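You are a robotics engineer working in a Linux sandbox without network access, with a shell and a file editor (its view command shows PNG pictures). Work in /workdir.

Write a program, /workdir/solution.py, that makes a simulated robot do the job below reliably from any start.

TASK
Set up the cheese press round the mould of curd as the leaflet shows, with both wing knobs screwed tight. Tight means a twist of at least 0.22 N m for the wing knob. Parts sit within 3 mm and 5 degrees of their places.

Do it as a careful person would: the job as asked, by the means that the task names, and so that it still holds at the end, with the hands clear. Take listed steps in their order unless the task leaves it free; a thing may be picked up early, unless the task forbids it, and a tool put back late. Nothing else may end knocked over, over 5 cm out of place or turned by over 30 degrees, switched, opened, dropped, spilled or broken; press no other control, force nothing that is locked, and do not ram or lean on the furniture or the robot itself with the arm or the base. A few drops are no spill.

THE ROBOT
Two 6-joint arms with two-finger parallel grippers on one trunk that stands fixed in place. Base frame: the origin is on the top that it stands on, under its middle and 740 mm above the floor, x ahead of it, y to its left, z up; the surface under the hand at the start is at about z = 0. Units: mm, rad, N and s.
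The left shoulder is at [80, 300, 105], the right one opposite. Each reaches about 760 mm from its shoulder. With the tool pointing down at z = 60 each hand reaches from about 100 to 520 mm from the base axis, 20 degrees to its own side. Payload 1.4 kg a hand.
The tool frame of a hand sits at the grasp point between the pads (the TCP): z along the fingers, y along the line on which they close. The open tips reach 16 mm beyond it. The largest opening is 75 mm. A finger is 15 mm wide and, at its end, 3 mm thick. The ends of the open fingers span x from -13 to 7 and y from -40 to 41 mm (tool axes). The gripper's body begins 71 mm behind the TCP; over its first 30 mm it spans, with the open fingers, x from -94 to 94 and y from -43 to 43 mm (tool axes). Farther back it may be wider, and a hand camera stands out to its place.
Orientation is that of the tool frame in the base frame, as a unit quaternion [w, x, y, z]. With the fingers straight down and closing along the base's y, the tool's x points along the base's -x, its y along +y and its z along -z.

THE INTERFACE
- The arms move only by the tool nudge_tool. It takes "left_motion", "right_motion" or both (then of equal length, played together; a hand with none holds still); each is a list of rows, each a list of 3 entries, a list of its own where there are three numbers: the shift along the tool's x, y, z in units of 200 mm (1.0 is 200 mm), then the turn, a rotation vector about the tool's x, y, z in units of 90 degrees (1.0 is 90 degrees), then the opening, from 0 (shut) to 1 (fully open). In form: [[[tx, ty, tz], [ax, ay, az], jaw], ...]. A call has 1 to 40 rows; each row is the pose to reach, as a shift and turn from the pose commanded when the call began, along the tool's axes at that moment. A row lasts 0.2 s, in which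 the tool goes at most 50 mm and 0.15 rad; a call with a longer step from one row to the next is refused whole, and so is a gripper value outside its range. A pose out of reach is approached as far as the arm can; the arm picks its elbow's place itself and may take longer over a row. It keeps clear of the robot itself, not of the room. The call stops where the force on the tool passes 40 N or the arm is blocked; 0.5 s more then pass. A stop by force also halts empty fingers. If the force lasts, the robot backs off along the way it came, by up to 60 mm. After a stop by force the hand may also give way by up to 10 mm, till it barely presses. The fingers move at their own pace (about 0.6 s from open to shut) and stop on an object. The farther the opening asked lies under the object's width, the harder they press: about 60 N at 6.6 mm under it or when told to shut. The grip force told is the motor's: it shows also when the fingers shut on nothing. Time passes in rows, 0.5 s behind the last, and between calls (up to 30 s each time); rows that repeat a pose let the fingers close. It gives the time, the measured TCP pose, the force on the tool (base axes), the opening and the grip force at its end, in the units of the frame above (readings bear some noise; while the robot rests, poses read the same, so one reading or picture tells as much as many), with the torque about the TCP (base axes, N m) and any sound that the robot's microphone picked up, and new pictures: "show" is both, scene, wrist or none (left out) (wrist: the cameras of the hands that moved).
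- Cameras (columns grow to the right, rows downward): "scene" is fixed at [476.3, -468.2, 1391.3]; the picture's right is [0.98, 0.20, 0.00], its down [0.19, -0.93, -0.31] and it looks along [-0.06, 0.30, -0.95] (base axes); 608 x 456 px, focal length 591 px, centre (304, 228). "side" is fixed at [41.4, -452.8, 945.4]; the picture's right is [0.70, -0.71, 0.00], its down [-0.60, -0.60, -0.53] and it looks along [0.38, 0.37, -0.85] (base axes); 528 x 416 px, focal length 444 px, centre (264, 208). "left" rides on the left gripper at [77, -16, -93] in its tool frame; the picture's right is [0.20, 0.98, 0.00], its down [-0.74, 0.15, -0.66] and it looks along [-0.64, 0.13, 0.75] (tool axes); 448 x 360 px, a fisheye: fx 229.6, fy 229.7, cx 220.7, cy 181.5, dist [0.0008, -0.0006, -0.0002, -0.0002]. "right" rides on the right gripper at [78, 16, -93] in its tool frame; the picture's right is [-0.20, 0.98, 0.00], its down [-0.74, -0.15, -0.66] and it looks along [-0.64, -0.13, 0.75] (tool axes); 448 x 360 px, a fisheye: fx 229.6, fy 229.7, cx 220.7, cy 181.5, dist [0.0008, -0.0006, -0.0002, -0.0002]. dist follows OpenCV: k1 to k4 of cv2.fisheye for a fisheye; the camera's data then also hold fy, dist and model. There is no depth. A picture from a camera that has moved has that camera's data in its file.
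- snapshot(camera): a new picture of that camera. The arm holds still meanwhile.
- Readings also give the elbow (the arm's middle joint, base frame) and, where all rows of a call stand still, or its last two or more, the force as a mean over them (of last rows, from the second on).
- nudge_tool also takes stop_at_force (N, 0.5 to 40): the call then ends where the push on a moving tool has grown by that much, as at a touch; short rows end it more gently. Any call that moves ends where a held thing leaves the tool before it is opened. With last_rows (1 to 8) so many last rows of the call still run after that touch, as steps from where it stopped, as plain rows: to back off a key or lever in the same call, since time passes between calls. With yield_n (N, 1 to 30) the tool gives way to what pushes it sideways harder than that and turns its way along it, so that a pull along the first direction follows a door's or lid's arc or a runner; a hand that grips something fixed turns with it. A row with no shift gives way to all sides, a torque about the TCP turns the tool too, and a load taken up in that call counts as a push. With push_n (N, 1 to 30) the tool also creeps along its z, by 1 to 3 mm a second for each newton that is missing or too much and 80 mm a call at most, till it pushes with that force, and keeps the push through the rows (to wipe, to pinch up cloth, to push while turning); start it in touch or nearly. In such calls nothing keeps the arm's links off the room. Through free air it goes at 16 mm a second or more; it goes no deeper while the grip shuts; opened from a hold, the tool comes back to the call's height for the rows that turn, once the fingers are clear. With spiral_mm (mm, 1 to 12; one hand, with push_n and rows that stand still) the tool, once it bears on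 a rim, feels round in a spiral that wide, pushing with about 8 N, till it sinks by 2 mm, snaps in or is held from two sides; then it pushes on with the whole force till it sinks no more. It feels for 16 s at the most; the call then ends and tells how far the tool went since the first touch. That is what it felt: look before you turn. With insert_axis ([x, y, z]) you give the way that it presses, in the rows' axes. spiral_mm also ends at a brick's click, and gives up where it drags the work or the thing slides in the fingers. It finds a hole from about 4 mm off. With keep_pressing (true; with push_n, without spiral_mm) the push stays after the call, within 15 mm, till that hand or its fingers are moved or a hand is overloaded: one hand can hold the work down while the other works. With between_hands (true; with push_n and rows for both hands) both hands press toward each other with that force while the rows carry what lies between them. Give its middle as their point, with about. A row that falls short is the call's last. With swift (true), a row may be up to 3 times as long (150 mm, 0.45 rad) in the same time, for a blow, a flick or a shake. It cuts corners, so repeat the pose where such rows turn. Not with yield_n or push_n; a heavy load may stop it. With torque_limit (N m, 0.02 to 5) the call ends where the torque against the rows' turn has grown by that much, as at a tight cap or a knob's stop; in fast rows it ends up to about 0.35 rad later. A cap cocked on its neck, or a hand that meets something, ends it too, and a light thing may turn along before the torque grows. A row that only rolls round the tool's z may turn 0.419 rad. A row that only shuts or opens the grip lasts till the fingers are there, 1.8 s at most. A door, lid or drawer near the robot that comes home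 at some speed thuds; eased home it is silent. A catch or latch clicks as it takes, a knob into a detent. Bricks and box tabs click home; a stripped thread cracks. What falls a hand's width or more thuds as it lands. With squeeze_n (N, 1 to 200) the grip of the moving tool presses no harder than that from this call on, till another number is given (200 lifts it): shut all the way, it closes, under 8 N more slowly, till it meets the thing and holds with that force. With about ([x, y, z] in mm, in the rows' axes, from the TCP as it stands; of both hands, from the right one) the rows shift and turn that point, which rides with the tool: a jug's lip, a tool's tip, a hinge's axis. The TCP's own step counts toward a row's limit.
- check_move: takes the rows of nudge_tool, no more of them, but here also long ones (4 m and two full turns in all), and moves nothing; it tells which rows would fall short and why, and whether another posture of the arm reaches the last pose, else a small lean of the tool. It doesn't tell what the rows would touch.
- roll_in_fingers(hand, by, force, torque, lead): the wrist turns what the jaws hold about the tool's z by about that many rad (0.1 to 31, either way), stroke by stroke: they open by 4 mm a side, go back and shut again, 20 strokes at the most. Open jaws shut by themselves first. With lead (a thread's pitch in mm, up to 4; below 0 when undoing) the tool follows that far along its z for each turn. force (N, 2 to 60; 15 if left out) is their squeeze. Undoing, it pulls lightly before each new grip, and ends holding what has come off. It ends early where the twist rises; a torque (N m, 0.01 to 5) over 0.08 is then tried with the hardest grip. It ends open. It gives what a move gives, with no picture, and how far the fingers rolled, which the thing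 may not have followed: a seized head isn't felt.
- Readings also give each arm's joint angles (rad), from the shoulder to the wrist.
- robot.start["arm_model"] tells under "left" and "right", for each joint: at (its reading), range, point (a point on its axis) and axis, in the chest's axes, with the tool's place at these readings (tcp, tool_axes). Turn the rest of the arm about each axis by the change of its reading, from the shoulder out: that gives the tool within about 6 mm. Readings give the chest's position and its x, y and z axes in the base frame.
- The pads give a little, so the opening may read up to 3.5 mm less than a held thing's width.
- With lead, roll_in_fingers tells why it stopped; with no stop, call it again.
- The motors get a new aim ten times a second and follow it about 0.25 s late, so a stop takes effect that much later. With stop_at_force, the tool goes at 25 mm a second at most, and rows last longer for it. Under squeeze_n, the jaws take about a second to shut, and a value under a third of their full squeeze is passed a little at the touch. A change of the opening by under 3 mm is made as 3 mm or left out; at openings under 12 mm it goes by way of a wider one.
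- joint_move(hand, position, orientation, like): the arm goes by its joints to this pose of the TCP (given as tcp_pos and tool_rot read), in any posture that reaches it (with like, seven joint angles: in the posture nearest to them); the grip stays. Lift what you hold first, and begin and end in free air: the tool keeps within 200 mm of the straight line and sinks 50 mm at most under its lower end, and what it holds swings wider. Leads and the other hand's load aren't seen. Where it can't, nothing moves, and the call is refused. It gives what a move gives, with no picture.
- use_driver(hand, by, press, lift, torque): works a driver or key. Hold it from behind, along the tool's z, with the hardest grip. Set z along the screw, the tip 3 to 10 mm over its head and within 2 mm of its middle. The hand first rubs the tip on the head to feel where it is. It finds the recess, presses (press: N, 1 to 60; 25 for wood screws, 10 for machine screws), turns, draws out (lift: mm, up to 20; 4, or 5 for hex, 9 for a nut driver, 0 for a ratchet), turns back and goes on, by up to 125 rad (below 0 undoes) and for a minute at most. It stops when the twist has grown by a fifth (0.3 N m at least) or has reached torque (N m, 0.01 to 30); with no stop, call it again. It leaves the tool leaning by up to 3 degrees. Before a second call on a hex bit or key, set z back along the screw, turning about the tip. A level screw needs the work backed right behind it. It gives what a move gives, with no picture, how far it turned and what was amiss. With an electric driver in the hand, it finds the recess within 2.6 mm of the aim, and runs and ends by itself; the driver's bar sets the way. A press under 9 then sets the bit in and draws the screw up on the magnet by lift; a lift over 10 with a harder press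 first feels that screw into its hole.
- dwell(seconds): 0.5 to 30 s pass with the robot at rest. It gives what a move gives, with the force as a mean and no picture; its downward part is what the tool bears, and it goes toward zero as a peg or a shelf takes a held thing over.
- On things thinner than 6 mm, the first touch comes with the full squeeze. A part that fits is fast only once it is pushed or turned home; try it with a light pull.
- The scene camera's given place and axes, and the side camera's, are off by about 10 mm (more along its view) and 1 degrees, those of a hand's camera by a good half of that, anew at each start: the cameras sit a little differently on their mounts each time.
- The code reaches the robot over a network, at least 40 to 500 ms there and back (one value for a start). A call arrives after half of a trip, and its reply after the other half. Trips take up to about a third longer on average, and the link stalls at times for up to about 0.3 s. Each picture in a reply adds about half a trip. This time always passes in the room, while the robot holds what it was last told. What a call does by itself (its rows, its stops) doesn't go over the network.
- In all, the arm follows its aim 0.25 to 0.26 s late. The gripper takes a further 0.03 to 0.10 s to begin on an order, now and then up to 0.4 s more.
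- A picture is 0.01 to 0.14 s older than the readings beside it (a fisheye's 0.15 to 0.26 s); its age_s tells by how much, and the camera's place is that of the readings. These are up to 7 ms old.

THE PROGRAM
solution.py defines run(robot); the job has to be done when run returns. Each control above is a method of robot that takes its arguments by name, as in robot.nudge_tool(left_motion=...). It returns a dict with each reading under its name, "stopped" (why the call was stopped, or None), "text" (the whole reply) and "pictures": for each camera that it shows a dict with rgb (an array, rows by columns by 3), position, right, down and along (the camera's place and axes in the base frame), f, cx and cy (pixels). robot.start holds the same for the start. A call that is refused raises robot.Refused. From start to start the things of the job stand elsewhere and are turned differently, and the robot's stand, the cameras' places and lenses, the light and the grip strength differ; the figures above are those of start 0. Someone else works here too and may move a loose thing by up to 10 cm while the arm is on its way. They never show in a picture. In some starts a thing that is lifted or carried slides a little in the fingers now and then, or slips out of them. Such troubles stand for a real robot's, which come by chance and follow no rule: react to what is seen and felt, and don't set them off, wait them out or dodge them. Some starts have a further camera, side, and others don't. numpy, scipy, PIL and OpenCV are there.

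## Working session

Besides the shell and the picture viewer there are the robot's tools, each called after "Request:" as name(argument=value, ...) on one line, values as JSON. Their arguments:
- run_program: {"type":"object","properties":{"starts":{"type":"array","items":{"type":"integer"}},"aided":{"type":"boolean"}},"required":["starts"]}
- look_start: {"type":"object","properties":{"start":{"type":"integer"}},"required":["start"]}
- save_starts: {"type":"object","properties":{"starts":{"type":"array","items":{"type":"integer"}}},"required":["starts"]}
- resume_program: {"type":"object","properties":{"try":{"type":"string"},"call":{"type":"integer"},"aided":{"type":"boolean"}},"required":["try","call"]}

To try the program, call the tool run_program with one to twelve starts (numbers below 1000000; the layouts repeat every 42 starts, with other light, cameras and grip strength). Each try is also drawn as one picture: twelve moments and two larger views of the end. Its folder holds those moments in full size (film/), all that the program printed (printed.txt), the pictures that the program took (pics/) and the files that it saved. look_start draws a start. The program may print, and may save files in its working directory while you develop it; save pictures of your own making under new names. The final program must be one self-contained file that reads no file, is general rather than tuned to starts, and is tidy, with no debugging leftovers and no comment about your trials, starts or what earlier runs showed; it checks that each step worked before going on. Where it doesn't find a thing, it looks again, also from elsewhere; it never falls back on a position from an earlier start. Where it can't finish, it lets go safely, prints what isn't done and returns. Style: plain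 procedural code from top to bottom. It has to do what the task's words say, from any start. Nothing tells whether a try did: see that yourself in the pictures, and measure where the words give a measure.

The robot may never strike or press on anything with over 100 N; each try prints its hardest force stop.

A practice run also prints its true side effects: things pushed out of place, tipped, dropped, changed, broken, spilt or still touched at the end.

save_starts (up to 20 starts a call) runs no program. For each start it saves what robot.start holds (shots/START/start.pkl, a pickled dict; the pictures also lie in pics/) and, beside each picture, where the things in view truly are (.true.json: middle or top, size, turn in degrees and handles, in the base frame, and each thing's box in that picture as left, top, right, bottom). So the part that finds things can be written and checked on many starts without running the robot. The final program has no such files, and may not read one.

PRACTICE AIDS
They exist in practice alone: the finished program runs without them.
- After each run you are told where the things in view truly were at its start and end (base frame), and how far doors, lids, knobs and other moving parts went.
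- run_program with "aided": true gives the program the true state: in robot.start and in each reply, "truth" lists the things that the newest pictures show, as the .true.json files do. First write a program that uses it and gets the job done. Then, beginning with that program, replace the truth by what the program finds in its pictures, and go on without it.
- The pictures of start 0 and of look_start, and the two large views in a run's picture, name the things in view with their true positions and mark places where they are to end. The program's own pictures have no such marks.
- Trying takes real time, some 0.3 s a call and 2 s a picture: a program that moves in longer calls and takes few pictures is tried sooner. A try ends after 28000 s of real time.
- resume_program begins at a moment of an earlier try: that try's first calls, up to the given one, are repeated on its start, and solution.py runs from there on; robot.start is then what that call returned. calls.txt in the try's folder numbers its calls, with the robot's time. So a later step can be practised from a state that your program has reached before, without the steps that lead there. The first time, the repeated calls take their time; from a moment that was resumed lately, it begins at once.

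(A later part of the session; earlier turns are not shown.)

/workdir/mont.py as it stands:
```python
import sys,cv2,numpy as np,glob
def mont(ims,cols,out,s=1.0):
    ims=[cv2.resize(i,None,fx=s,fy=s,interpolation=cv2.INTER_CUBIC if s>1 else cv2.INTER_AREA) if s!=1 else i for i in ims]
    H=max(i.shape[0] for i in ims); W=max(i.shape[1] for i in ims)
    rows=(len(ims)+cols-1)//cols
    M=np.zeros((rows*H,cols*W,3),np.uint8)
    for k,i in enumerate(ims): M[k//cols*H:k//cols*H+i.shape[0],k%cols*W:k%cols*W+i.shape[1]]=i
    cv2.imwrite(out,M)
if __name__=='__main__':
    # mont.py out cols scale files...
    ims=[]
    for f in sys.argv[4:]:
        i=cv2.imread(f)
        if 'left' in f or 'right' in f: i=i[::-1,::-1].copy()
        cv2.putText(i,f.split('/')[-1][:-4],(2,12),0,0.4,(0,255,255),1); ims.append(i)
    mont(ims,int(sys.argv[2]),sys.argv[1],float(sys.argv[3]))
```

```bash
cd /workdir; cat src/k_knobs.py src/y_run.py
```

```text
# ---------------------------------------------------------------- turning a knob
# The hand can't point down a rod, so it grips the knob at a slant, by the wing tips and by the hub in turn, and swings round it.

PITCH = 1.25
KNOB_OPENING = 66
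KNOB_SEAT = 213.0
TIGHT = 0.5


def see_wings(hand, name):
    """Looks which way a knob's wings stand."""
    loosen(name, 0, 0, 0, 6 * DEG)
    if look(hand, name, guesses=world(name) @ turns(36)[:18])[name] < SEEN:
        raise Setback(f"the {name} isn't seen on its rod")


def arc_pose(name, arc, yaw):
    return pose(rz(yaw), world(name)[:3, 3]) @ arc.grip


def knob_arcs(place, ignore, extra=(), coarse=1):
    """The ranges of heading through which a hand can swing round a knob at that place, for each slant of the hand."""
    arcs, step = [], 4 * DEG
    slants = list(itertools.product(range(45, 91, 5), (0, -10, 10)))[::coarse]
    grips = np.array([grasp((0, 0, 17), 9, tilt, 0, roll=roll).T for tilt, roll in slants])
    for hand in SIDE:
        yaws = heading(place - arm_foot(hand)) + step * np.arange(-17, 18)
        qs = joints_for(hand, np.array([pose(rz(yaw), place) for yaw in yaws]) @ grips[:, None])
        good = (joint_room(qs) > 0.08) & (np.abs(qs[..., 4] - np.pi / 2) < 1.36)
        if good.any():
            good[good] = clearance(hand, qs[good], wary_balls(hand, KNOB_OPENING), ignore, extra, False, 5) > 2.5
        for grip, (tilt, roll), row in zip(grips, slants, good):
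            ends = np.flatnonzero(np.diff(np.r_[0, row, 0])).reshape(-1, 2)
            arcs += [Record(hand=hand, grip=grip, low=yaws[i], high=yaws[j - 1], cost=(0.8 * abs(roll) + 0.1 * abs(tilt - 58)) * DEG)
                     for i, j in ends if j - i > 5]
    return arcs


def best_stroke(wings, arcs, last=None, careful=False):
    """The longest stroke for wings at this heading: its length, its arc and the heading at which it begins. The tips hold
    when they stand somewhat askew to the hand, and fingers that shut on the hub turn the wings in line. A careful stroke
    is shorter and begins in line with the wings."""
    best, stroke = -np.inf, (0.0, None, None)
    for arc, (offset, least, most, gain) in itertools.product(arcs, ((0, -8, 42, 0.5), (90, -22, 22, -0.8))):
        middle = (arc.low + arc.high) / 2 + 15 * DEG
        ideal = middle + wrap(wings + offset * DEG - middle, np.pi)
        yaw = np.clip(ideal, arc.low + 12 * DEG, arc.high)
        change = 0 if last is None or last is arc else 22 * DEG if arc.hand == last.hand else 50 * DEG
        length = min(yaw - arc.low, (60 if careful else 100) * DEG)
        score = length - arc.cost - change + min(gain * (ideal - yaw), ideal - yaw) - careful * (3 if offset else 0.7) * abs(ideal - yaw)
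        if least * DEG <= ideal - yaw <= most * DEG and score > best:
            best, stroke = score, (length, arc, yaw)
    return stroke


def swing(hand, place, start, angle, step, end=None, force=(0, 0, 0), **options):
    """Swings the tool from the pose `start` round the upright through a place, and returns how far it has turned."""
    end = start if end is None else about(place, -angle) @ end
    qs = joints_for(hand, np.array([about(place, t * angle) @ blend(start, end, t) for t in eased(max(abs(angle), 2.5 * step), step)]))
    if joint_room(qs).min() < -0.02:
        raise Setback(f"the {hand} arm can't reach that far")
    drive(hand, qs, np.array([give(hand, q, force, apply(inv(start), place)) for q in qs]), learn=False, **options)
    return turned_from(start, hand)


def turned_from(start, hand):
    return rotvec(world(hand)[:3, :3] @ start[:3, :3].T)[2]


def knob_turned(name, angle):
    """Notes that a knob has been turned by that angle, and has moved along its thread."""
    frames[name].T = frames[name].T @ pose(rz(angle), (0, 0, PITCH * angle / (2 * np.pi)))
    loosen(name, 0.05, 0.12, 0, 5 * DEG)
    shaken("base", 0.8)


def room_to_swing(hand, name, place, angle):
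    """How much of this swing round a place the hand can make from where it is."""
    angles = np.linspace(0, angle, 11)[1:]
    qs = joints_for(hand, np.array([about(place, a) @ world(hand) for a in angles]))
    good = joint_room(qs) > 0.02
    good[good] = clearance(hand, qs[good], wary_balls(hand, arms[hand].gap + 10), [name]) > 2
    return angle * good.cumprod().mean()


def withstands_pull(hand, point):
    arm, start = arms[hand], world(hand)
    qs = straight(hand, start, shift(0, 0, 6) @ start, 2)
    drive(hand, [arm.q], learn=False)
    drive(hand, qs, np.linspace(0, 1, len(qs))[:, None] * give(hand, arm.q, 2.5 * UP, point), learn=False)
    note("rose", round((world(hand) - start)[2, 3], 1), link.reply[hand + "_contact_force"])  #D
    return (world(hand) - start)[2, 3] < 10


def catch_thread(hand, name, tool, holes, seat):
    """Sets the held knob on its rod, wobbles it, as the thread takes only when it stands true, and turns it with a light
    push. Tells whether it then withstands a light pull."""
    for radii, wobble in (((1.8,), 2.2 * DEG), ((2.5, 4.5), 4 * DEG)):
        feel_in(hand, name, tool, holes, seat, radii)
        place = apply(world(hand), holes[0])
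        upright = shift(*-apply(tool(0), holes[0])) @ tool(0)
        path = np.array([pose(rot([lean.real, lean.imag, 0]), place - UP) @ upright for lean in circling(wobble)])
        drive(hand, joints_for(hand, path), give(hand, arms[hand].q, -2 * UP, holes[0]), learn=False)
        swing(hand, place, world(hand), min(room_to_swing(hand, name, place, -40 * DEG), -8 * DEG), 4 * DEG, force=-2 * UP)
        if withstands_pull(hand, holes[0]):
            return True
    return False


def start_thread(hand, name, seat):
    lower_into(hand, name, seat, catch_thread)
    let_go(hand, 62, "base")
    take_as_seated(name, seat, 0.5)
    shaken("base", 1.5)
    see_wings(hand, name)
    note("placed", name, (inv(world("base")) @ world(name))[:3, 3])  #D


def swing_to(name, arc, yaw):
    """Swings the open fingers round the knob to a heading on an arc."""
    now, end = world(arc.hand), arc_pose(name, arc, yaw)
    swing(arc.hand, world(name)[:3, 3], now, rotvec(end[:3, :3] @ now[:3, :3].T)[2], 8 * DEG, end)


def beside_knob(name, arc):
    return stand_off(arc.hand, arc_pose(name, arc, (arc.low + arc.high) / 2), [(28, 14), (22, 8), (10, 22), (28, 0), (0, 24), (12, 4)])


def leave_knob(name, arc):
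    swing_to(name, arc, (arc.low + arc.high) / 2)
    glide(arc.hand, beside_knob(name, arc), 14)


def reach_knob(name, arc, yaw, last):
    """Brings the open fingers round the knob, at this heading."""
    if last is not arc:
        if last:
            leave_knob(name, last)
        park(OTHER[arc.hand])
        travel(arc.hand, beside_knob(name, arc), KNOB_OPENING)
        see_wings(arc.hand, name)
        glide(arc.hand, arc_pose(name, arc, (arc.low + arc.high) / 2), 8)
    swing_to(name, arc, yaw)


def grip_knob(name, arc, yaw):
    """Shuts the fingers on the knob, and tells whether they have it by its tips or by its hub."""
    hand, arm = arc.hand, arms[arc.hand]
    settle(hand, arc_pose(name, arc, yaw), 1.2, tries=2)
    set_jaws(hand, 0)
    note("grip", hand, round(arm.gap, 1), "len", round((yaw - arc.low) / DEG), "tilt", round(np.degrees(np.arccos(-arc.grip[2, 2]))), "roll", round(arc.grip[2, 1] / DEG), "askew", round(wrap(heading(world(name)[:3, 0]) - yaw, np.pi / 2) / DEG), "gap", round(world(name)[2, 3] - world(name.replace("knob", "washer"))[2, 3] - HEIGHT["washer"], 1), knob_truth())  #D
    if arm.gap < 24:
        knob_turned(name, wrap(yaw - heading(world(name)[:3, 0]), np.pi))
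    return 42 < arm.gap < 52 or 3 < arm.gap < 24


def twist_on(hand, place):
    """The torque with which what the hand grips withstands a clockwise turn round the upright through a place."""
    lever = (world(hand)[:3, 3] - place) / 1000
    return link.reply[hand + "_torque"][2] + np.cross(lever, link.reply[hand + "_contact_force"])[2]


def homeward(name):
    """A light force toward where a knob's rod stood at first, which keeps the base from creeping off stroke by stroke."""
    off = (apply(link.base_home, frames[name].T[:3, 3]) - world(name)[:3, 3]) * [1, 1, 0]
    return unit(off) * np.clip(0.5 * (norm(off) - 3), 0, 4)


def stroke(name, arc, angle, careful):
    """Swings the gripped knob clockwise: a small step first, or small steps all the way, feeling the twist after each.
    Returns the angle turned and the twist, which counts as half of tight where the twist has stopped a long swing."""
    hand, start, place, twist = arc.hand, world(arc.hand), world(name)[:3, 3], 0.0
    try:
        for turn in np.arange(3 * DEG, angle if careful else 4 * DEG, 3 * DEG):
            drive(hand, [joints_for(hand, about(place, -turn) @ start)] * 2, learn=False)
            twist = twist_on(hand, place)
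            if twist > 0.25: note("   step", round(turn / DEG), round(-turned_from(start, hand) / DEG, 1), round(twist, 2))  #D
            if twist > TIGHT:
                break
        if not careful and twist < TIGHT:
            now = turned_from(start, hand)
            swing(hand, place, about(place, now) @ start, -angle - now, 6 * DEG, force=homeward(name), torque_limit=0.3)
            twist = twist_on(hand, place)
    except Setback as why:
        note("stop", why)  #D
        twist = 0.6 * TIGHT * ("torque" in str(why))
        arc.cost += 3 * DEG
    turned = -turned_from(start, hand)
    note("turned", round(turned / DEG), round(twist, 2), "home", homeward(name)[:2].round(1), link.reply[hand + "_torque"], link.reply[hand + "_contact_force"])  #D
    knob_turned(name, -turned)
    return turned, twist


def ease_off(hand):
    """Takes the strain off the arm and opens its fingers."""
    try:
        drive(hand, [arms[hand].q] * 3, jaws=[0] + [KNOB_OPENING / 75] * 2, learn=False)
    except Setback:
        set_jaws(hand, KNOB_OPENING)


def washer_gap(name):
    return world(name)[2, 3] - world(name.replace("knob", "washer"))[2, 3] - HEIGHT["washer"]


def screw_down(name, till_tight):
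    """Turns a knob down its rod till it touches its washer, or on till it is tight."""
    if link.base_home is None:
        link.base_home = world("base")
    arcs, last, total, twist = knob_arcs(world(name)[:3, 3], [name]), None, 0.0, 0.0
    for _ in range(160):
        if twist > TIGHT or (not till_tight and (washer_gap(name) < 0.6 or total > 6.2 * 2 * np.pi)):
            break
        wings, careful = heading(world(name)[:3, 0]), washer_gap(name) < 0.6 or twist > 0.55 * TIGHT
        length, arc, yaw = best_stroke(wings, arcs, last, careful)
        if arc is None:
            raise Setback(f"no hand gets at the wings of the {name}")
        reach_knob(name, arc, yaw, last)
        last = arc
        see_wings(arc.hand, name)
        if abs(wrap(heading(world(name)[:3, 0]) - wings, np.pi)) > 14 * DEG:
            continue
        if grip_knob(name, arc, yaw):
            turned, twist = stroke(name, arc, length, careful)
            total += turned
        ease_off(arc.hand)
    note("total", round(total / DEG))  #D
    if last:
        leave_knob(name, last)
    if twist < TIGHT if till_tight else washer_gap(name) > 2:
        raise Setback(f"the {name} doesn't come tight")


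# ---------------------------------------------------------------- drawing the base within reach
# Where a knob would stand too far off to be turned, the base is drawn nearer and turned a little, by its rods.

ROD_GRASPS = np.array([grasp((0, 0, z), 9, tilt, 8).T for z in (75, 95, 115) for tilt in (68, 74, 82, 90)])


def shortest_stroke(base):
    """The shortest stroke that a knob would get, whichever way its wings stood, with the base at that pose."""
    lengths = []
    for x in (-ROD_X, ROD_X):
        press = [("base", base), ("metal_bar", base @ shift(0, 0, 198)), ("wooden_bar", base @ shift(0, 0, 141))]
        press += [("knob", base @ shift(-x, 0, KNOB_SEAT + 3) @ turn) for turn in turns(4)[:2]]
        arcs = knob_arcs(apply(base, np.array([x, 0, KNOB_SEAT + 3])), set(things()) - {"leaflet"}, press, 2)
        lengths += [best_stroke(wings, arcs)[0] for wings in np.arange(0, 90, 5) * DEG]
    return min(lengths)


def dragged(base, rod, place):
    """The pose of the base after one rod has been dragged to a place and the other has trailed after it."""
    along = unit(place - rod_feet(base)[1 - rod]) * (2 * rod - 1)
    return pose(rz(heading(along)), place - along * ROD_X * (2 * rod - 1))


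def room_round(bases):
    """The least distance of the base's plate, at these poses, from the things on the top."""
    rim = MODELS["base"].edges[::4, :3]
    rim = np.vstack([apply(base, rim[rim[:, 2] < 32]) for base in bases])
    return min(solid_distance(solid, apply(inv(world(name)), rim)).min() for name in set(things()) - {"base"} for solid in MODELS[frames[name].kind].solids)


def handier_base():
    """A pose near to the base's own from which both knobs can be turned, or None if it stands well as it is."""
    base = world("base")
    best, goal, near = shortest_stroke(base) / DEG + 6, None, norm(rod_feet(base)).argmin()
    if best > 28:
        return None
    for way, bearing, turn in [(0, 0, -18), (0, 0, 22), *itertools.product((24, 37), range(110, 251, 28), (-18, -9, 0, 11, 22))]:
        T = shift(*rz(bearing * DEG)[:, 0] * way) @ base @ pose(rz(turn * DEG))
        between = dragged(base, near, rod_feet(T)[near])
        room = room_round([blend(base, between, 0.5), between, T]) - min(0, room_round([base]) - 12)
        bonus = 0.4 * min(room - 25, 0) + 0.1 * (way - 37) * (bearing > 0) - 0.05 * abs(turn)
        if room > 6 and 40 + bonus > best:
            best, goal = max((best, goal), (min(shortest_stroke(T) / DEG, 40) + bonus, T), key=lambda item: item[0])
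    return goal


def drag_rod(rod, place):
    """Grips a rod low down and drags it to a place."""
    foot, end = rod_feet(world("base"))[rod], dragged(world("base"), rod, place)
    tools = (shift(*foot) @ turns(36)[:, None] @ ROD_GRASPS).reshape(-1, 1, 4, 4) @ [shift(0, 0, -back) for back in (0, 25, 55)]
    widths = np.full(len(tools), 14.0)
    costs = np.array([strain(hand, tools, widths, 0) + strain(hand, shift(*place - foot) @ tools, widths, 0, ["base"], [("base", end)])
                      + tools[:, 0, 2, 3] / 40 for hand in SIDE])
    if not np.isfinite(costs.min()):
        raise Setback("no hand gets at the rod")
    side, choice = divmod(costs.argmin(), len(tools))
    hand, grip = list(SIDE)[side], inv(world("base")) @ tools[choice, 0]
    note("drag", hand, round(costs.min(), 1), place - foot, "z", round(grip[2, 3]), "tilt", round(np.degrees(np.arccos(-grip[2, 2]))))  #D
    park(OTHER[hand])
    travel(hand, world("base") @ grip @ shift(0, 0, -55), 45)
    for back in (22, 0):
        sight(hand, "base")
        glide(hand, world("base") @ grip @ shift(0, 0, -back), 10, jaws=32 / 75)
    settle(hand, world("base") @ grip, 1.5, tries=2)
    set_jaws(hand, 0)
    start, foot = world(hand), rod_feet(world("base"))[rod]
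    goal, way = shift(*place - foot) @ start, unit(place - foot)
    note("  gap", arms[hand].gap)  #D
    for pull in (3.0, 4.5, 6.0, 7.5, 9.0) if 3 < arms[hand].gap < 10 else ():
        qs = straight(hand, world(hand), goal, 5)
        drive(hand, qs, np.array([give(hand, q, min(pull, 1.5 * k + pull - 1.5) * way, np.zeros(3)) for k, q in enumerate(qs)]), learn=False)
        note("  pull", pull, (world(hand) - goal)[:3, 3], link.reply[hand + "_contact_force"])  #D
        if (goal - world(hand))[:3, 3] @ way < 3:
            break
    foot = (apply(world(hand) @ inv(start), foot + UP * grip[2, 3])) * [1, 1, 0]
    rest_at("base", dragged(world("base"), rod, foot), 4)
    let_go(hand, 45)
    look(hand, "base", guesses=np.array([about(foot, a) for a in np.array([0, -4, 4, -8, 8, -12, 12, -17, 17]) * DEG]) @ world("base"))
    sight(hand, "base")
    dev_truth("base")  #D


def draw_base_near(goal):
    note("goal", goal[:3, 3], round(heading(goal[:3, 0]) / DEG)); dev_truth("base")  #D
    near = norm(rod_feet(goal)).argmin()
    for rod in (near, 1 - near, near):
        if norm(rod_feet(goal) - rod_feet(world("base")))[rod] > 7:
            drag_rod(rod, rod_feet(goal)[rod])


# ---------------------------------------------------------------- the job

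PARTS = ["dish", "mould", "follower", "block", "wooden_bar", "spring 1", "spring 2", "metal_bar", "washer 1", "washer 2", "knob 1", "knob 2", "pin"]


def seat_of(name):
    kind, x = kind_of(name), ROD_X if name.endswith("1") else -ROD_X
    if kind == "dish":
        return make_seat(kind, "base", RING_TOP, "base", PLATE_TOP)
    if kind == "mould":
        return make_seat(kind, "dish", 10, "dish", DISH_FLOOR)
    if kind == "follower":
        return make_seat(kind, "mould", HEIGHT["mould"], "mould", CURD_TOP, drops=(0, 4, 8))
    if kind == "block":
        return make_seat(kind, "follower", HEIGHT["follower"], "follower", FOLLOWER_BOSS)
    if kind == "wooden_bar":
        return make_seat(kind, "base", ROD_TOP, "block", HEIGHT["block"], drops=(0, 4, 12, 25, 40))
    if kind == "spring":
        return make_seat(kind, "base", ROD_TOP, "wooden_bar", HEIGHT["wooden_bar"], x, drops=(0, 10, 25, 40))
    if kind == "metal_bar":
        return make_seat(kind, "base", ROD_TOP, "spring 1", HEIGHT["spring"], drops=(0, 6, 12))
    if kind == "washer":
        return make_seat(kind, "base", ROD_TOP, "metal_bar", HEIGHT["metal_bar"], x, drops=(4, 8, 12))
    if kind == "knob":
        return make_seat(kind, "base", ROD_TOP, "base", ROD_TOP - 2.3, x)
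    return make_seat(kind, "metal_bar", HEIGHT["metal_bar"], "wooden_bar", HEIGHT["wooden_bar"], drops=(0, 10, 20))


def release(hand):
    """Empties a hand: a part is left in its seat if it is in, and else set aside."""
    arm, name = arms[hand], arms[hand].held
    if arm.jaw > 0.1:
        return
    set_jaws(hand, 0)
    if name and not holds(hand):
        arm.held = None
        if off_guide(name, seat_of(name)) < 8:
            take_as_seated(name, seat_of(name))
        else:
            forget(name)
    elif name and not on_guide(name, seat_of(name)):
        return put_aside(hand)
    let_go(hand, min(arm.gap + 18, 75), "base")


def recover(name):
    """After a setback: empties the hands, and looks afresh where the press and the part are. A part that lies nowhere
    about is sought in its seat."""
    for hand, arm in arms.items():
        arm.mishaps.append(world(hand))
        lose_posture(hand)
    if "base" in things():
        find_press()
    for hand in SIDE:
        release(hand)
    if name not in PARTS:
        return
    seat = seat_of(name)
    if not on_guide(name, seat):
        frames[name].witnesses.clear()
        if name in things():
            shaken(name, 5)
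        find([name])
        if name in things():
            return
        take_as_seated(name, seat)
    loosen(name, 1, 1, 0, 30 * DEG * (kind_of(name) == "knob"))
    see_from_side(name, seat, 1.3 * SEEN)


def survey(_):
    find(["base", "leaflet", "board", *PARTS])
    dev_survey()  #D
    if "base" not in things():
        raise Setback("the base of the press isn't found")
    link.base_goal = handier_base()


def set_base(_):
    """Draws the base within reach if need be, and takes the farther rod to be the first."""
    if link.base_goal is not None:
        draw_base_near(link.base_goal)
    if norm(rod_feet(world("base"))).argmax() == 0:
        rest_at("base", world("base") @ pose(rz(np.pi)), 2)


def fit(name):
    """Puts a part in its place; a knob is screwed down to its washer."""
    if name not in things():
        raise Setback(f"the {name} isn't found")
    seat, seen = seat_of(name), True
    if kind_of(name) == "knob":
        if not on_guide(name, seat):
            start_thread(fetch(name, seat), name, seat)
            dev_step("turn " + name)  #D
        if DEV.half: return  #D
        return screw_down(name, False)
    if not on_guide(name, seat):
        hand = fetch(name, seat)
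        seen = set_home(hand, name, seat, *lower_into(hand, name, seat, feel_in))
    make_sure(name, seat, seen)


def tighten(name):
    if not on_guide(name, seat_of(name)):
        fit(name)
    screw_down(name, True)


STEPS = ([(survey, "parts"), (set_base, "base")] + [(fit, name) for name in PARTS[:-1]]
         + [(tighten, "knob 2"), (tighten, "knob 1"), (fit, "pin")])


def persist(step, name):
    """Does a step, putting things to rights after each setback, and tells whether it has worked."""
    for arm in arms.values():
        arm.mishaps.clear()
    for attempt in range(10):
        try:
            if attempt:
                recover(name)
            step(name)
            return True
        except Exception as why:
            print(f"{step.__name__} {name}: {why}")
            dev_setback(why)  #D
    return False


def stand_clear():
    for action, hand in itertools.product((release, park), SIDE):
        try:
            action(hand)
        except Setback as why:
            print(why)


def run(robot):
    link.robot, link.reply = robot, robot.start
    link.cameras = [camera for camera in robot.start["pictures"] if camera not in SIDE]
    for hand in SIDE:
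        add_hand(hand, read_joints(robot.start, hand), robot.start[hand + "_finger_gap"])
    for name in ["base", "leaflet", "board", *PARTS]:
        forget(name)
    todo = list(STEPS)
    dev_start(robot, todo)  #D
    while todo and persist(*todo[0]):
        dev_truth(todo[0][1])  #D
        todo.pop(0)
        dev_step(todo and f"{todo[0][0].__name__} {todo[0][1]}", todo)  #D
    stand_clear()
    print("Not done: " + ", ".join(f"{step.__name__} {name}" for step, name in todo) if todo else "The press is set up.")
```

```bash
cd /workdir; cat dev.py; cat show.py | head -40; W=200 ./lg 050_start9 '= fit knob 2' | head -80
```

```text
import sys,glob,pickle,json,time,os
sys.path.insert(0,'/workdir')
_files=[f for f in sorted(glob.glob('/workdir/src/[a-z]_*.py'))]
for _f in _files: exec(compile(open(_f).read(),_f,'exec'))
from mont import mont
np.set_printoptions(precision=2,suppress=True,linewidth=170)
def all_truth(s,extra=()):
    import truth as tr
    out=tr.truth(s%42 if s!=60 else 60)
    for t in extra:
        if not any(o['name']==t['name'] and np.linalg.norm(np.array(o['centre'])-t['centre'])<3 for o in out): out.append(t)
    return out
def clear():
    frames.clear(); arms.clear(); belief.cov=np.zeros((0,0))
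def put_truth(things,sig=(0.4,0.2,0.1*DEG,0.4*DEG)):
    names=[]
    for t in things:
        k=KIND[t['name']]
        if k not in MODELS or 3<t['tilt']<60: continue
        n=k if k not in('spring','washer','knob') else f"{k} {1+sum(x.startswith(k) for x in names)}"
        if n in names: continue
        put(n,truth_pose(t),sig,None,k); names.append(n)
    return names
def read_q(r,h):
    w,x,y,z=r[h+'_tool_rot']; T=pose(Rotation.from_quat([x,y,z,w]).as_matrix(),r[h+'_tcp_pos']); return ik(h,T)
def campose(p): 
    U,_,V=np.linalg.svd(np.array([p['right'],p['down'],p['along']]).T); return pose(U@V,p['position'])
DEV.offline=True
def load_look(f):
    d=pickle.load(open(f,'rb')); load_state(d['state']); belief.cov=belief.cov.astype(float)
    p=dict(d['picture']); p['rgb']=cv2.imdecode(p['rgb'],1); v=make_view(d['camera'],p); v.picture=p
    return v,d
from dev import *
# show.py run ids [scale] [cols] [raw]
run=glob.glob(f'runs/{sys.argv[1]}*')[0]; ids=[]
for a in sys.argv[2].split(','): ids+=list(range(int(a.split('-')[0]),int(a.split('-')[-1])+1))
sc=float(sys.argv[3]) if len(sys.argv)>3 else 1.3; cols=int(sys.argv[4]) if len(sys.argv)>4 else 3; ims=[]
for i in ids:
    f=glob.glob(f'{run}/dbg/{i:03d}_*.pkl')
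    if not f: continue
    v,d=load_look(f[0]); names=[n for n,fr in frames.items() if fr.kind and fr.kind!='palm'] if len(sys.argv)<6 else []
    im=draw(v,names,sc,v.picture['rgb'],colours={n:(0,0,255) for n,a in d['found'].items() if a<SEEN}); cv2.putText(im,os.path.basename(f[0])[:-4],(3,14),0,.5,(0,255,255)); ims.append(im)
mont(ims,cols,'v/a.png')
[456 ===== fit knob 2 checkpoint 456 cpu 74 wall 980 MB 321
[456 shove knob 2 right 15.8 inf [0. 1. 0.] [[ -0.34 -0.32 -0.88]
 117. -239. 18.47]]
[470 look 139 scene 10 {'knob 2': 0.38}
[470 search scene unsure [] missing []
[471 look 141 side 9 {'knob 2': 0.26}
[471 forgot knob 2 0.26 0.51 1
[471 search side unsure [] missing ['knob 2']
[472 search left unsure [] missing ['knob 2']
[473 search right unsure [] missing ['knob 2']
[474 search scene unsure [] missing ['knob 2']
[475 search side unsure [] missing ['knob 2']
[478 search left unsure [] missing ['knob 2']
[480 search left unsure [] missing ['knob 2']
[483 search right unsure [] missing ['knob 2']
[486 search left unsure [] missing ['knob 2']
[489 search right unsure [] missing ['knob 2']
[493 search left unsure [] missing ['knob 2']
[496 search left unsure [] missing ['knob 2']
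[499 search right unsure [] missing ['knob 2']
[502 search left unsure [] missing ['knob 2']
[505 search right unsure [] missing ['knob 2']
[508 search left unsure [] missing ['knob 2']
[510 search left unsure [] missing ['knob 2']
[513 search right unsure [] missing ['knob 2']
[516 search left unsure [] missing ['knob 2']
[519 search right unsure [] missing ['knob 2']
[519 SETBACK the knob 2 isn't found 
[520 look 181 scene 9 {'base': 0.75}
[521 look 182 side 9 {'base': 0.63}
[522 search scene unsure [] missing ['knob 2']
[523 search side unsure [] missing ['knob 2']
[524 search left unsure [] missing ['knob 2']
[525 search right unsure [] missing ['knob 2']
[527 search scene unsure [] missing ['knob 2']
[528 search side unsure [] missing ['knob 2']
[531 search left unsure [] missing ['knob 2']
[533 search left unsure [] missing ['knob 2']
[536 search right unsure [] missing ['knob 2']
[539 search left unsure [] missing ['knob 2']
[542 search right unsure [] missing ['knob 2']
[546 search left unsure [] missing ['knob 2']
[549 search left unsure [] missing ['knob 2']
[552 search right unsure [] missing ['knob 2']
[555 search left unsure [] missing ['knob 2']
[558 search right unsure [] missing ['knob 2']
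[561 search left unsure [] missing ['knob 2']
[563 search left unsure [] missing ['knob 2']
[566 search right unsure [] missing ['knob 2']
[569 search left unsure [] missing ['knob 2']
[572 search right unsure [] missing ['knob 2']
[574 look 225 right 5 {'knob 2': 0.2}
[574 placed knob 2 seen [0.2] [-95.34 1.09 217.83] high -2.3 lean 0.8
[574 SETBACK the knob 2 isn't seen in its seat 
[575 look 226 scene 9 {'base': 0.75}
[576 look 227 side 9 {'base': 0.64}
[577 search scene unsure [] missing ['knob 2']
[578 search side unsure [] missing ['knob 2']
[579 search left unsure [] missing ['knob 2']
[580 search right unsure [] missing ['knob 2']
[582 search scene unsure [] missing ['knob 2']
[583 search side unsure [] missing ['knob 2']
[585 search left unsure [] missing ['knob 2']
[587 search left unsure [] missing ['knob 2']
[590 search right unsure [] missing ['knob 2']
[593 search left unsure [] missing ['knob 2']
[596 search right unsure [] missing ['knob 2']
[600 search left unsure [] missing ['knob 2']
[603 search left unsure [] missing ['knob 2']
[606 search right unsure [] missing ['knob 2']
[609 search left unsure [] missing ['knob 2']
[612 search right unsure [] missing ['knob 2']
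[615 search left unsure [] missing ['knob 2']
[617 search left unsure [] missing ['knob 2']
[620 search right unsure [] missing ['knob 2']
[623 search left unsure [] missing ['knob 2']
[626 search right unsure [] missing ['knob 2']
[628 look 270 right 5 {'knob 2': 0.2}
[628 placed knob 2 seen [0.2] [-95.26 0.97 217.81] high -2.3 lean 1.2
[628 SETBACK the knob 2 isn't seen in its seat 
```

```bash
cd /workdir; cat src/i_grasp.py; cat src/z_dev.py
```

```text
# ---------------------------------------------------------------- grasps

WEIGHT = dict(dish=1.0, mould=3.0, follower=0.8, block=0.4, wooden_bar=0.9, metal_bar=1.6, spring=0.2, washer=0.0, knob=0.15, pin=0.1)
SPREAD = 18.0


def grasp(point, depth, tilt, width, turn=0, roll=0, cost=0.0):
    """The tool's pose on a part, with angles in degrees: the pads' middle line meets the point `depth` from the tips."""
    R = rz(turn * DEG) @ rx(roll * DEG) @ ry(-tilt * DEG) @ DOWN
    return Record(T=pose(R, np.array(point, float) - R @ [-0.42 * depth, 0, 16 - 0.9 * depth]), width=width,
                  cost=cost + 0.3 * (abs(tilt * DEG) - 0.3) ** 2, press=0.0)


def skim(x, tilt, width, cost):
    """A grasp of a thin part that lies flat: the fingers come down just clear of what it lies on, and are pressed on to that."""
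    R = ry(-tilt * DEG) @ DOWN
    corner = np.array([x - 5.25 * (1 - tilt / 45), 0, 1.8])
    return Record(T=pose(R, corner - R @ [FINGER[0, 1], 0, FINGER[0, 0]]), width=width, cost=cost + 0.3 * (tilt * DEG) ** 2, press=3.0)


def bar_grasps(width, height, reach):
    """Grasps of a bar by its edges, deep or shallow, and by its faces."""
    places, tilts = range(-60, 61, 12), [*range(-30, 30, 15), *range(28, 80, 6)]
    return ([grasp((x, 0, z), depth, t, width, cost=(x / reach) ** 2 + extra) for x in places for t in tilts
             for z, depth, extra in ((max(height - 5.5, 5), 7.5, 0), (height - 2.5, 6, 1))]
            + [grasp((x, side * (width / 2 - 9), height / 2), 10, t, height, 0, -90 * side, (x / 90) ** 2)
               for x in places for t in range(-30, 46, 15) for side in (1, -1)])


STEEP, SLANTED = (-15, 0, 10, 20, 28, 35, 42, 48), (0, 10, 20, 28, 35, 42, 46, 50, 54, 60, 66, 72, 80, 90, 105, 120)
GRASPS = dict(
    dish=[grasp(rz(a * DEG) @ (3 * np.tan((t - 20) * DEG), side * 58, 17), 5, t, 3, a) for t in STEEP for side in (1, -1)
          for a in range(0, 360, 15) if abs(wrap(a - 90 * (1 + side), 360)) > 40],
    mould=[grasp((8 * np.tan((t - 20) * DEG), side * 43, 63), 8, t, 4.5) for t in STEEP for side in (1, -1)],
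    follower=[grasp((0, 0, z), 8, t, 42.5, cost=0.05 * (z - 28)) for t in STEEP + (54,) for z in (28, 32)],
    block=[grasp((0, 0, 16), 8, t, 56) for t in STEEP + (54,)],
    wooden_bar=bar_grasps(32, HEIGHT["wooden_bar"], 45)
    + [grasp((x, 0, 9.1), 7, t, 36.8, 0, roll, 4 + (x / 60) ** 2) for x in range(-60, 61, 24) for t in range(-15, 61, 15) for roll in (29.6, -29.6)],
    metal_bar=bar_grasps(29, HEIGHT["metal_bar"], 35) + [skim(x, t, 29, 1.5 + (x / 30) ** 2) for x in range(-36, 37, 12) for t in range(0, 61, 10)],
    spring=[grasp((0, 0, 25), depth, t, 21, cost=0.06 * (9 - depth)) for t in SLANTED for depth in (9, 5)] + [grasp((0, 0, 19), 8, 17, 38, 0, 90, 0.5)],
    washer=[grasp((0, 0, 2.3), 5, t, 26.5) for t in SLANTED[:12]] + [skim(0, t, 26.5, 1.5) for t in SLANTED[:11]],
    knob=[grasp((0, 0, 17), depth, t, 48, 90, cost=0.08 * (8 - depth)) for t in SLANTED + (-60, -75, -90, -105, -120) for depth in (8, 4.5)]
    + [grasp((0, 0, 15), 4.5, t * side, 48, 90) for t in (135, 150, 165, 179) for side in (1, -1)]
    + [grasp((x, 0, 11.6), 6, t, 23, 0, roll, 1) for t in range(-15, 46, 15) for roll in (90, -90) for x in (-8, 8)],
    pin=[grasp((0, 0, 76), 7, t, 17) for t in SLANTED],
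)
for dish_grasp in GRASPS["dish"]:
    sight_line = SPOUT.middle - apply(dish_grasp.T, np.array([77.0, 0, -93]))
    dish_grasp.cost += 1.5 * unit(sight_line)[0] ** 2 + 0.5 * (apply(inv(dish_grasp.T), SPOUT.middle)[0] < -25)
SYMMETRY = dict(dish=turns(1), mould=turns(24), follower=turns(24), block=turns(24), wooden_bar=turns(2), metal_bar=turns(2),
                spring=np.concatenate([turns(24), shift(0, 0, HEIGHT["spring"]) @ pose(rx(np.pi)) @ turns(24)]), washer=turns(24),
                knob=turns(2), pin=turns(24))


def opening_for(width):
    return min(width + (SPREAD if width > 4 else 14), 75)


def holes_of(kind):
    return np.array([[-ROD_X, 0, 0], [ROD_X, 0, 0]]) if kind.endswith("bar") else np.zeros((1, 3))


def rod_feet(base):
    return apply(base, holes_of("bar"))


def lift_for(kind, where):
    """How far a part at that pose has to be lifted to come clear, be it of a rod that it is on."""
    holes = apply(where, holes_of(kind))
    on_rod = norm((holes[:, None] - rod_feet(world("base")))[..., :2]).min() < 7
    return max(40 if kind == "pin" else 30, on_rod * (ROD_TOP + 12 - holes[:, 2].min()))


def unrolled(kind, T):
    """The pose by which a part is taken: for a knob that has rolled on to a wing tip, the one with its wings level."""
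    return T @ pose(rz(-np.arctan(T[2, 0] / T[2, 1]))) if kind == "knob" and abs(T[2, 1]) > 0.7 else T


def strain(hand, tools, widths, spread, ignore=(), extra=(), bold=False):
    """A cost for each series of tool poses (shape n, k, 4, 4) by how near it comes to things and to the joints' ends."""
    qs = joints_for(hand, tools)
    room = joint_room(qs).min(1)
    within = (room > (0.0 if bold else 0.05)) & (tools[:, 0, 2, 3] > 5)
    tight = 0.1 / np.maximum(room, 0.03)
    cost = np.where(within, tight + 0.5 * tight ** 3 + 0.12 * ((qs[:, 0, 4] - np.pi / 2) ** 2 + qs[:, 0, 5] ** 2), np.inf)
    for T in arms[hand].mishaps:
        cost += 3 * np.exp(-(norm(tools[:, 0, :3, 3] - T[:3, 3]) / 60) ** 2 - ((tools[:, 0, :3, :3] - T[:3, :3]) ** 2).sum((1, 2)) / 0.25)
    for width in set(widths):
        good = np.flatnonzero(within & (widths == width))
        if len(good):
            balls = wary_balls(hand, opening_for(width) + spread)
            near = clearance(hand, qs[good].reshape(-1, 6), balls, ignore, extra, False, 12).reshape(len(good), -1).min(1)
            cost[good] += np.where(near > (-2 if bold else 1), 3 / np.maximum(near, 1) + 3 * np.maximum(1 - near, 0), np.inf)
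    return cost


def pick_costs(hand, name, where, bold=False):
    """For each grasp of a part that lies at `where`: the cost of taking it so, and the best of the part's symmetries."""
    kind = frames[name].kind
    grasps, symmetry = GRASPS[kind], SYMMETRY[kind]
    at = (unrolled(kind, where) @ symmetry[None] @ np.array([g.T for g in grasps])[:, None]).reshape(-1, 4, 4)
    widths = np.repeat([g.width for g in grasps], len(symmetry))
    costs = 6 * at[:, 2, 1] ** 2 * (kind in ROUND)
    good = (costs < 1) & (at[:, 2, 2] < 0.2) & (joint_room(joints_for(hand, shift(0, 0, lift_for(kind, where)) @ at)) > 0.04)
    if kind == "spring":
        good &= np.tile((where @ symmetry)[:, 2, 2] > -0.5, len(grasps))
    tools = np.stack([at[good] @ shift(0, 0, -back) for back in (0, 22, 60)], 1)
    costs[good] += strain(hand, tools, widths[good], 0, [name], [(kind, where)], bold)
    costs = np.where(good, costs, np.inf).reshape(len(grasps), -1)
    return costs.min(1), costs.argmin(1)


def place_costs(hand, name, seat, held_at, widths, bold=False):
    """For each tool pose on the part: the cost of putting the part in its seat so, the best way round, and the drop."""
    parts = np.array([seat_pose(seat, way) for way in seat.ways])
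    at, widths = (parts[None] @ held_at[:, None]).reshape(-1, 4, 4), np.repeat(widths, len(parts))
    rise = seat.entry() - seat.height()
    costs = strain(hand, np.stack([shift(0, 0, rise + up) @ at for up in (0, 20)], 1), widths, -10, [name], bold=bold)
    costs += np.tile(seat.way_costs, len(held_at))
    drops, lowest = np.zeros(len(at)), np.full(len(at), np.inf)
    for drop in seat.drops:
        todo = np.flatnonzero(np.isfinite(costs) & (lowest > 0.8 + 0.05 * drop))
        low = shift(0, 0, drop) @ at[todo]
        tools = np.stack([low, shift(0, 0, (rise - drop) / 2) @ low, low @ shift(0, 0, -20), low @ shift(0, 0, -45)], 1)
        cost = strain(hand, tools, widths[todo], -6, [name], bold=bold) + 0.05 * drop
        better = todo[cost < lowest[todo]]
        lowest[better], drops[better] = cost[cost < lowest[todo]], drop
    costs, drops = (costs + lowest).reshape(len(held_at), -1) / 2, drops.reshape(len(held_at), -1)
    return costs.min(1), costs.argmin(1), drops[np.arange(len(held_at)), costs.argmin(1)]


def free_spots(name):
    """Places on the top, the handiest first, where a part could be set down clear of everything."""
    grid = np.array([(x, y, 5.0) for x in range(170, 480, 25) for y in range(-450, 451, 25)])
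    room = np.min([solid_distance(solid, grid) for solid in FIXTURES], 0)
    for other in set(things()) - {name}:
        for solid in MODELS[frames[other].kind].solids:
            room = np.minimum(room, np.min([solid_distance(solid, apply(inv(world(other)), grid + UP * z)) for z in (0, 12)], 0))
    room -= MODELS[frames[name].kind].radius
    cost = np.where(room > 20, norm(grid[:, :2] - (250, 0)) / 300 - np.minimum(room, 90) / 60, np.inf)
    spots = []
    while np.isfinite(cost.min()) and len(spots) < 7:
        spots.append(grid[cost.argmin(), :2])
        cost[norm(grid[:, :2] - spots[-1]) < 90] = np.inf
    return spots


def stopovers(name):
    """Batches of poses in which a part may be set down to be taken anew, high on the press or on the top."""
    kind = frames[name].kind
    support = STOPOVER_SUPPORT.get(kind)

    def on_press(places):
        top = pose(rz(heading(world("base")[:3, 0])), apply(world(support), MODELS[support].middle * [1, 1, 2]))
        return [top @ pose(rz(angle * DEG), (x, 0, 0)) for angle, x in places if (ROD_X - abs(x)) * np.sin(angle * DEG) > 36]

    if support:
        yield on_press([(90, 0)] if kind == "spring" else [(angle, 0) for angle in (25, 40, 55, 125, 140, 155)])
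    for count, spot in enumerate(free_spots(name)):
        if count == 3 and kind.endswith("bar"):
            yield on_press(itertools.product(range(32, 150, 13), (0, -35, 35) if kind == "metal_bar" else (0,)))
        yield [shift(*spot, 0) @ turn @ rest for rest in RESTING[kind] for turn in turns(1 if kind in ROUND and rest[2, 2] > 0.9 else 8)
               if kind != "pin" or rest[2, 2] < 0.9]


def plan_grasp(name):
    """Chooses the hand and the grasp that take a part where it is."""
    kind, plans = kind_of(name), []
    for hand in SIDE:
        costs, symmetries = pick_costs(hand, name, world(name), True)
        k = (costs + [g.cost for g in GRASPS[kind]]).argmin()
        plans.append(Record(hand=hand, grasp=GRASPS[kind][k], symmetry=SYMMETRY[kind][symmetries[k]], cost=costs[k]))
    return min(plans, key=lambda plan: plan.cost)


def plan_transfer(name, seat, bold=False):
    """Chooses the hand and the grasp that take a part to its seat, or else to a spot from where other grasps will."""
    kind, hands = frames[name].kind, list(SIDE)
    grasps = GRASPS[kind]
    own, widths, tools = np.array([g.cost for g in grasps]), np.array([g.width for g in grasps]), np.array([g.T for g in grasps])
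    seating = np.concatenate([place_costs(hand, name, seat, tools, widths, bold)[0] + own for hand in hands])
    stops, costs, symmetries = [], [], []
    for count, batch in enumerate(itertools.chain([[world(name)]], stopovers(name))):
        for where in batch:
            found = [pick_costs(hand, name, where, bold) for hand in hands]
            stops.append(where)
            costs.append(np.concatenate([cost for cost, _ in found]))
            symmetries.append(np.concatenate([symmetry for _, symmetry in found]))
        table = np.array(costs)
        onward = np.tile(seating, (len(stops) + 1, 1))
        for _ in range(4):
            to_go = (table + onward.min(0)).min(1)
            onward[1:] = 0.5 * table + np.tile(own, 2) + 2 + to_go[:, None]
            onward[1] = np.inf
        stop, choice = divmod((table[0] + onward).argmin(), len(seating))
        cost = table[0, choice] + onward[stop, choice]
        if cost < 4.5 + 2 * min(count, 1) + 0.7 * count or np.isinf(table[0].min()):
            break
    if cost > 25 and not bold:
        return plan_transfer(name, seat, True)
    return Record(hand=hands[choice // len(grasps)], grasp=grasps[choice % len(grasps)], symmetry=SYMMETRY[kind][symmetries[0][choice]],
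                  cost=cost, pick_cost=table[0].min(),
                  spot=stops[stop - 1] @ SYMMETRY[kind][symmetries[stop - 1][choice]] if stop else None)


def plan_shove(name):
    """Chooses a hand, its pose with shut fingers behind a part, and a push that takes the part to where it can be gripped."""
    kind, where, plans = kind_of(name), world(name), []
    rim, middle = thing_balls(kind, where), middle_of(name)
    others = [(MODELS[frames[other].kind].solids, world(other)) for other in things() if other != name]
    tips = np.array([grasp((0, 0, 0), 1, tilt, 0, turn, roll).T for tilt in (-20, 0, 20, 35, 48) for turn in range(0, 360, 30) for roll in (0, -20, 20)])
    for way in turns(16)[:, :3, 0] if apply(where, MODELS[kind].corners)[:, 2].min() < 4 else ():
        lane = rim[norm(np.cross(rim[:, :3] - middle, way)[:, 2:]) < 16]
        start = shift(*(middle + way * (((lane[:, :3] - middle) @ way - lane[:, 3]).min() - 11))[:2], 5)
        room = least_distances(rim[:, :3] + way * np.array([0, 25, 50])[:, None, None], rim[:, 3], others, 10)
        beyond = min(pick_costs(hand, name, shift(*50 * way) @ where)[0].min() for hand in SIDE) if room.min() > min(room[0], 5) - 2 else np.inf
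        for hand in SIDE if np.isfinite(beyond) else ():
            tools = np.stack([shift(*step) @ start @ tips for step in (0 * UP, 40 * UP, 30 * way, 60 * way, 60 * way + 40 * UP)], 1)
            costs = strain(hand, tools[:, :2], np.zeros(len(tips)), -14, bold=True) + strain(hand, tools[:, 2:], np.zeros(len(tips)), -14, [name], bold=True)
            costs += 2 * np.abs(tools[:, 0, :3, 0] @ way)
            plans.append(Record(hand=hand, tool=tools[costs.argmin(), 0], way=way, cost=costs.min() + beyond))
    return min(plans, key=lambda plan: plan.cost, default=Record(cost=np.inf))


# ---------------------------------------------------------------- development only
import glob, os, pickle, sys, time
sys.path.insert(0, "/workdir")
np.set_printoptions(precision=2, suppress=True, linewidth=170, floatmode="maxprec")
KIND = __import__('collections').defaultdict(lambda: 'other', {'cheese press base': 'base', 'whey dish': 'dish', 'curd mould': 'mould', 'follower disc': 'follower', 'pusher block': 'block', 'wooden pressing bar': 'wooden_bar', 'metal cross bar': 'metal_bar', 'press spring': 'spring', 'nylon washer': 'washer', 'wing knob': 'knob', 'gauge pin': 'pin', 'peg board': 'board', 'bar rest': 'rest', 'leaflet': 'leaflet'})
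DEV = Record(older=[], calls=0, views=0, truth=[], start=None, offline=False, cap=3600, wall=5700, t0=time.time())


class Counting:
    def __init__(self, robot): self.robot = robot
    def __getattr__(self, key):
        f = getattr(self.robot, key)
        if not callable(f) or key == "Refused": return f
        def call(**kw):
            r = f(**kw); DEV.calls += 1
            if r.get("clock", 0) > DEV.cap or time.time() - DEV.t0 > DEV.wall: note("OUT OF TIME"); raise SystemExit
            if key == "snapshot" and r.get("truth"): DEV.older = (DEV.truth + DEV.older)[:60]; DEV.truth = r["truth"]
            return r
        return call


def note(*a):
    if DEV.offline: return
    with open("log.txt", "a") as f: print(f"[{DEV.calls} {link.reply.get('clock', 0):.0f}s]", *a, file=f)


def dev_setback(why):
    import traceback
    note("SETBACK", why, "" if isinstance(why, Setback) else "EXCEPTION " + traceback.format_exc())


def truth_pose(t):
    k = KIND[t['name']]; c = np.array(t['centre']); yaw = t['yaw'] * DEG
    if t['tilt'] > 60:
        return shift(c[0], c[1], 0) @ pose(rz(yaw)) @ RESTING[k][-1]
    T = pose(rz(yaw), [c[0], c[1], t['foot_top_z'][0]])
    if k == 'wooden_bar' and t['tilt'] > 2:
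        to = rz(-yaw) @ (np.array([260, 130 if c[1] > -50 else -130, 0]) - c)
        if t['tilt'] > 15: return pose(rz(yaw) @ rx(np.sign((rz(-yaw) @ [1, 0, 0])[1]) * t['tilt'] * DEG), c) @ shift(0, 0, -9.1)
        return pose(rz(yaw) @ ry(-np.sign(to[0]) * t['tilt'] * DEG), c) @ shift(0, 0, -9.1)
    return T @ shift(0, 8, 0) if k == 'dish' else T


def draw(view, names, s=2, rgb=None, crop=None, gamma=0.8, colours={}):
    im = (np.clip((view.rgb if rgb is None else rgb) / 255., 0, 1) ** gamma * 255).astype(np.uint8)[..., ::-1]
    im = cv2.resize(im, None, fx=s, fy=s, interpolation=cv2.INTER_CUBIC)
    for n in names:
        e = outline(view, n, 3.5)
        if len(e.points) < 1: continue
        for p in linearise(e)[0]: cv2.circle(im, tuple(((p + 0.5) * s * 16 - 8).astype(int)), 10 if s < 3 else 16, colours.get(n, (0, 255, 0)), -1, cv2.LINE_AA, 4)
    if crop is not None:
        c, r = crop; x0, y0 = int((c[0] - r) * s), int((c[1] - r) * s); w = int(2 * r * s)
        im = cv2.copyMakeBorder(im, w, w, w, w, 0)[y0 + w:y0 + 2 * w, x0 + w:x0 + 2 * w]
    return im[::-1, ::-1].copy() if view.fisheye else im


def dev_state():
    return dict(frames=frames, arms=arms, cov=belief.cov, calls=DEV.calls, views=DEV.views, extra={k: v for k, v in vars(link).items() if k not in ("robot", "reply", "view")})


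def load_state(s):
    frames.clear(); frames.update(s["frames"]); arms.clear(); arms.update(s["arms"]); belief.cov = s["cov"]
    for a in arms.values(): a.mishaps = getattr(a, "mishaps", [])
    DEV.calls, DEV.views = s["calls"], s["views"]; vars(link).update(s.get("extra", {}))


def trace_view(view, found, wanted):
    if DEV.offline: return
    DEV.views += 1; os.makedirs("dbg", exist_ok=True); tag = f"dbg/{DEV.views:03d}_{view.camera.split()[0]}"
    s = dev_state(); s["cov"] = s["cov"].astype(np.float32)
    pickle.dump(dict(state=s, picture={**view.picture, "rgb": cv2.imencode(".png", view.picture["rgb"])[1]}, camera=view.camera, found=found, truth=DEV.truth), open(tag + ".pkl", "wb"))
    low = {n: round(a, 2) for n, a in found.items() if a < 0.3 or n in wanted[:2]}
    if found and "knob" not in str(wanted) or min(low.values(), default=1) < 0.4: note("look", DEV.views, view.camera.split()[0], len(found), low)


def dev_truth(name):
    if name not in things(): return
    for t in DEV.truth:
        if KIND[t["name"]] in (frames[name].kind, "base") and (t["centre"][2] > 35 or name == "base"):
            note("  truth", KIND[t["name"]], t["centre"], t["foot_top_z"], t["yaw"], t["tilt"])
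    note("  mine", world(name)[:3, 3], round(heading(world(name)[:3, 0]) / DEG, 1), "base", world("base")[:3, 3], round(heading(world("base")[:3, 0]) / DEG, 1))


def dev_step(name, todo=None):
    os.makedirs("ck", exist_ok=True)
    if todo is not None: DEV.left = len(todo)
    pickle.dump(dict(state=dev_state(), left=DEV.left, q={h: arms[h].q for h in arms}, clock=link.reply["clock"]), open(f"ck/{DEV.calls}.pkl", "wb"))
    note("=====", name, "checkpoint", DEV.calls, "cpu", round(time.process_time()), "wall", round(time.time() - DEV.t0), "MB", __import__("resource").getrusage(0).ru_maxrss // 1024)


def dev_start(robot, todo):
    link.robot = Counting(robot)
    if robot.start["clock"] > 0.5:
        best = None
        for f in glob.glob(open("/workdir/resume.txt").read().strip() + "/ck/*.pkl"):
            c = pickle.load(open(f, "rb")); d = sum(np.abs(c["q"][h] - read_joints(robot.start, h)).sum() for h in SIDE) + 1e-4 * abs(c["clock"] - robot.start["clock"])
            if best is None or d < best[0]: best = d, c, f
        load_state(best[1]["state"]); print("resumed", best[2], best[0]); take_readings(robot.start)
        del todo[:len(todo) - best[1]["left"]]
    DEV.half = os.path.exists("/workdir/half.txt")
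    if DEV.half: todo[:] = [s if s[0] is not tighten else (lambda name: None, s[1]) for s in todo]; DEV.cap, DEV.wall = 2400, 2700
    DEV.left = len(todo); DEV.first = robot.start.get("truth") or []


def dev_survey():
    out = {}
    for n in things():
        ts = [norm(np.array(t["centre"]) - middle_of(n)) for t in DEV.first + DEV.truth + DEV.older if KIND[t["name"]] == kind_of(n)]
        if ts: out[n] = round(min(ts))
    note("survey", out)


def dev_move(hand, was, part):
    arm = arms[hand]
    if np.abs(part[-1][0] - arm.q).max() > 7 * DEG: note("LAG", (part[-1][0] - arm.q) / DEG, link.reply["text"][:300].replace("\n", " "))
    with open("moves.pkl", "ab") as f:
        pickle.dump(dict(hand=hand, call=DEV.calls, q0=was[0], c0=was[1], rows=np.array([c for c, _ in part]), q=arm.q, held=arm.held, load=load_give(hand, arm.q), stopped=link.reply["stopped"], force=link.reply[hand + "_contact_force"], torque=link.reply[hand + "_torque"]), f)


def dev_rel(name):
    ts = {KIND[t["name"]]: t for t in sorted(DEV.truth, key=lambda t: -norm(np.array(t["centre"]) - world(name)[:3, 3]))}
    k = frames[name].kind
    if k in ts and "base" in ts:
        mine = apply(world(name), MODELS[k].middle) - world("base")[:3, 3]; true = np.array(ts[k]["centre"]) - [*ts["base"]["centre"][:2], 0]
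        note("   belief - truth", (mine - true).round(0))
```

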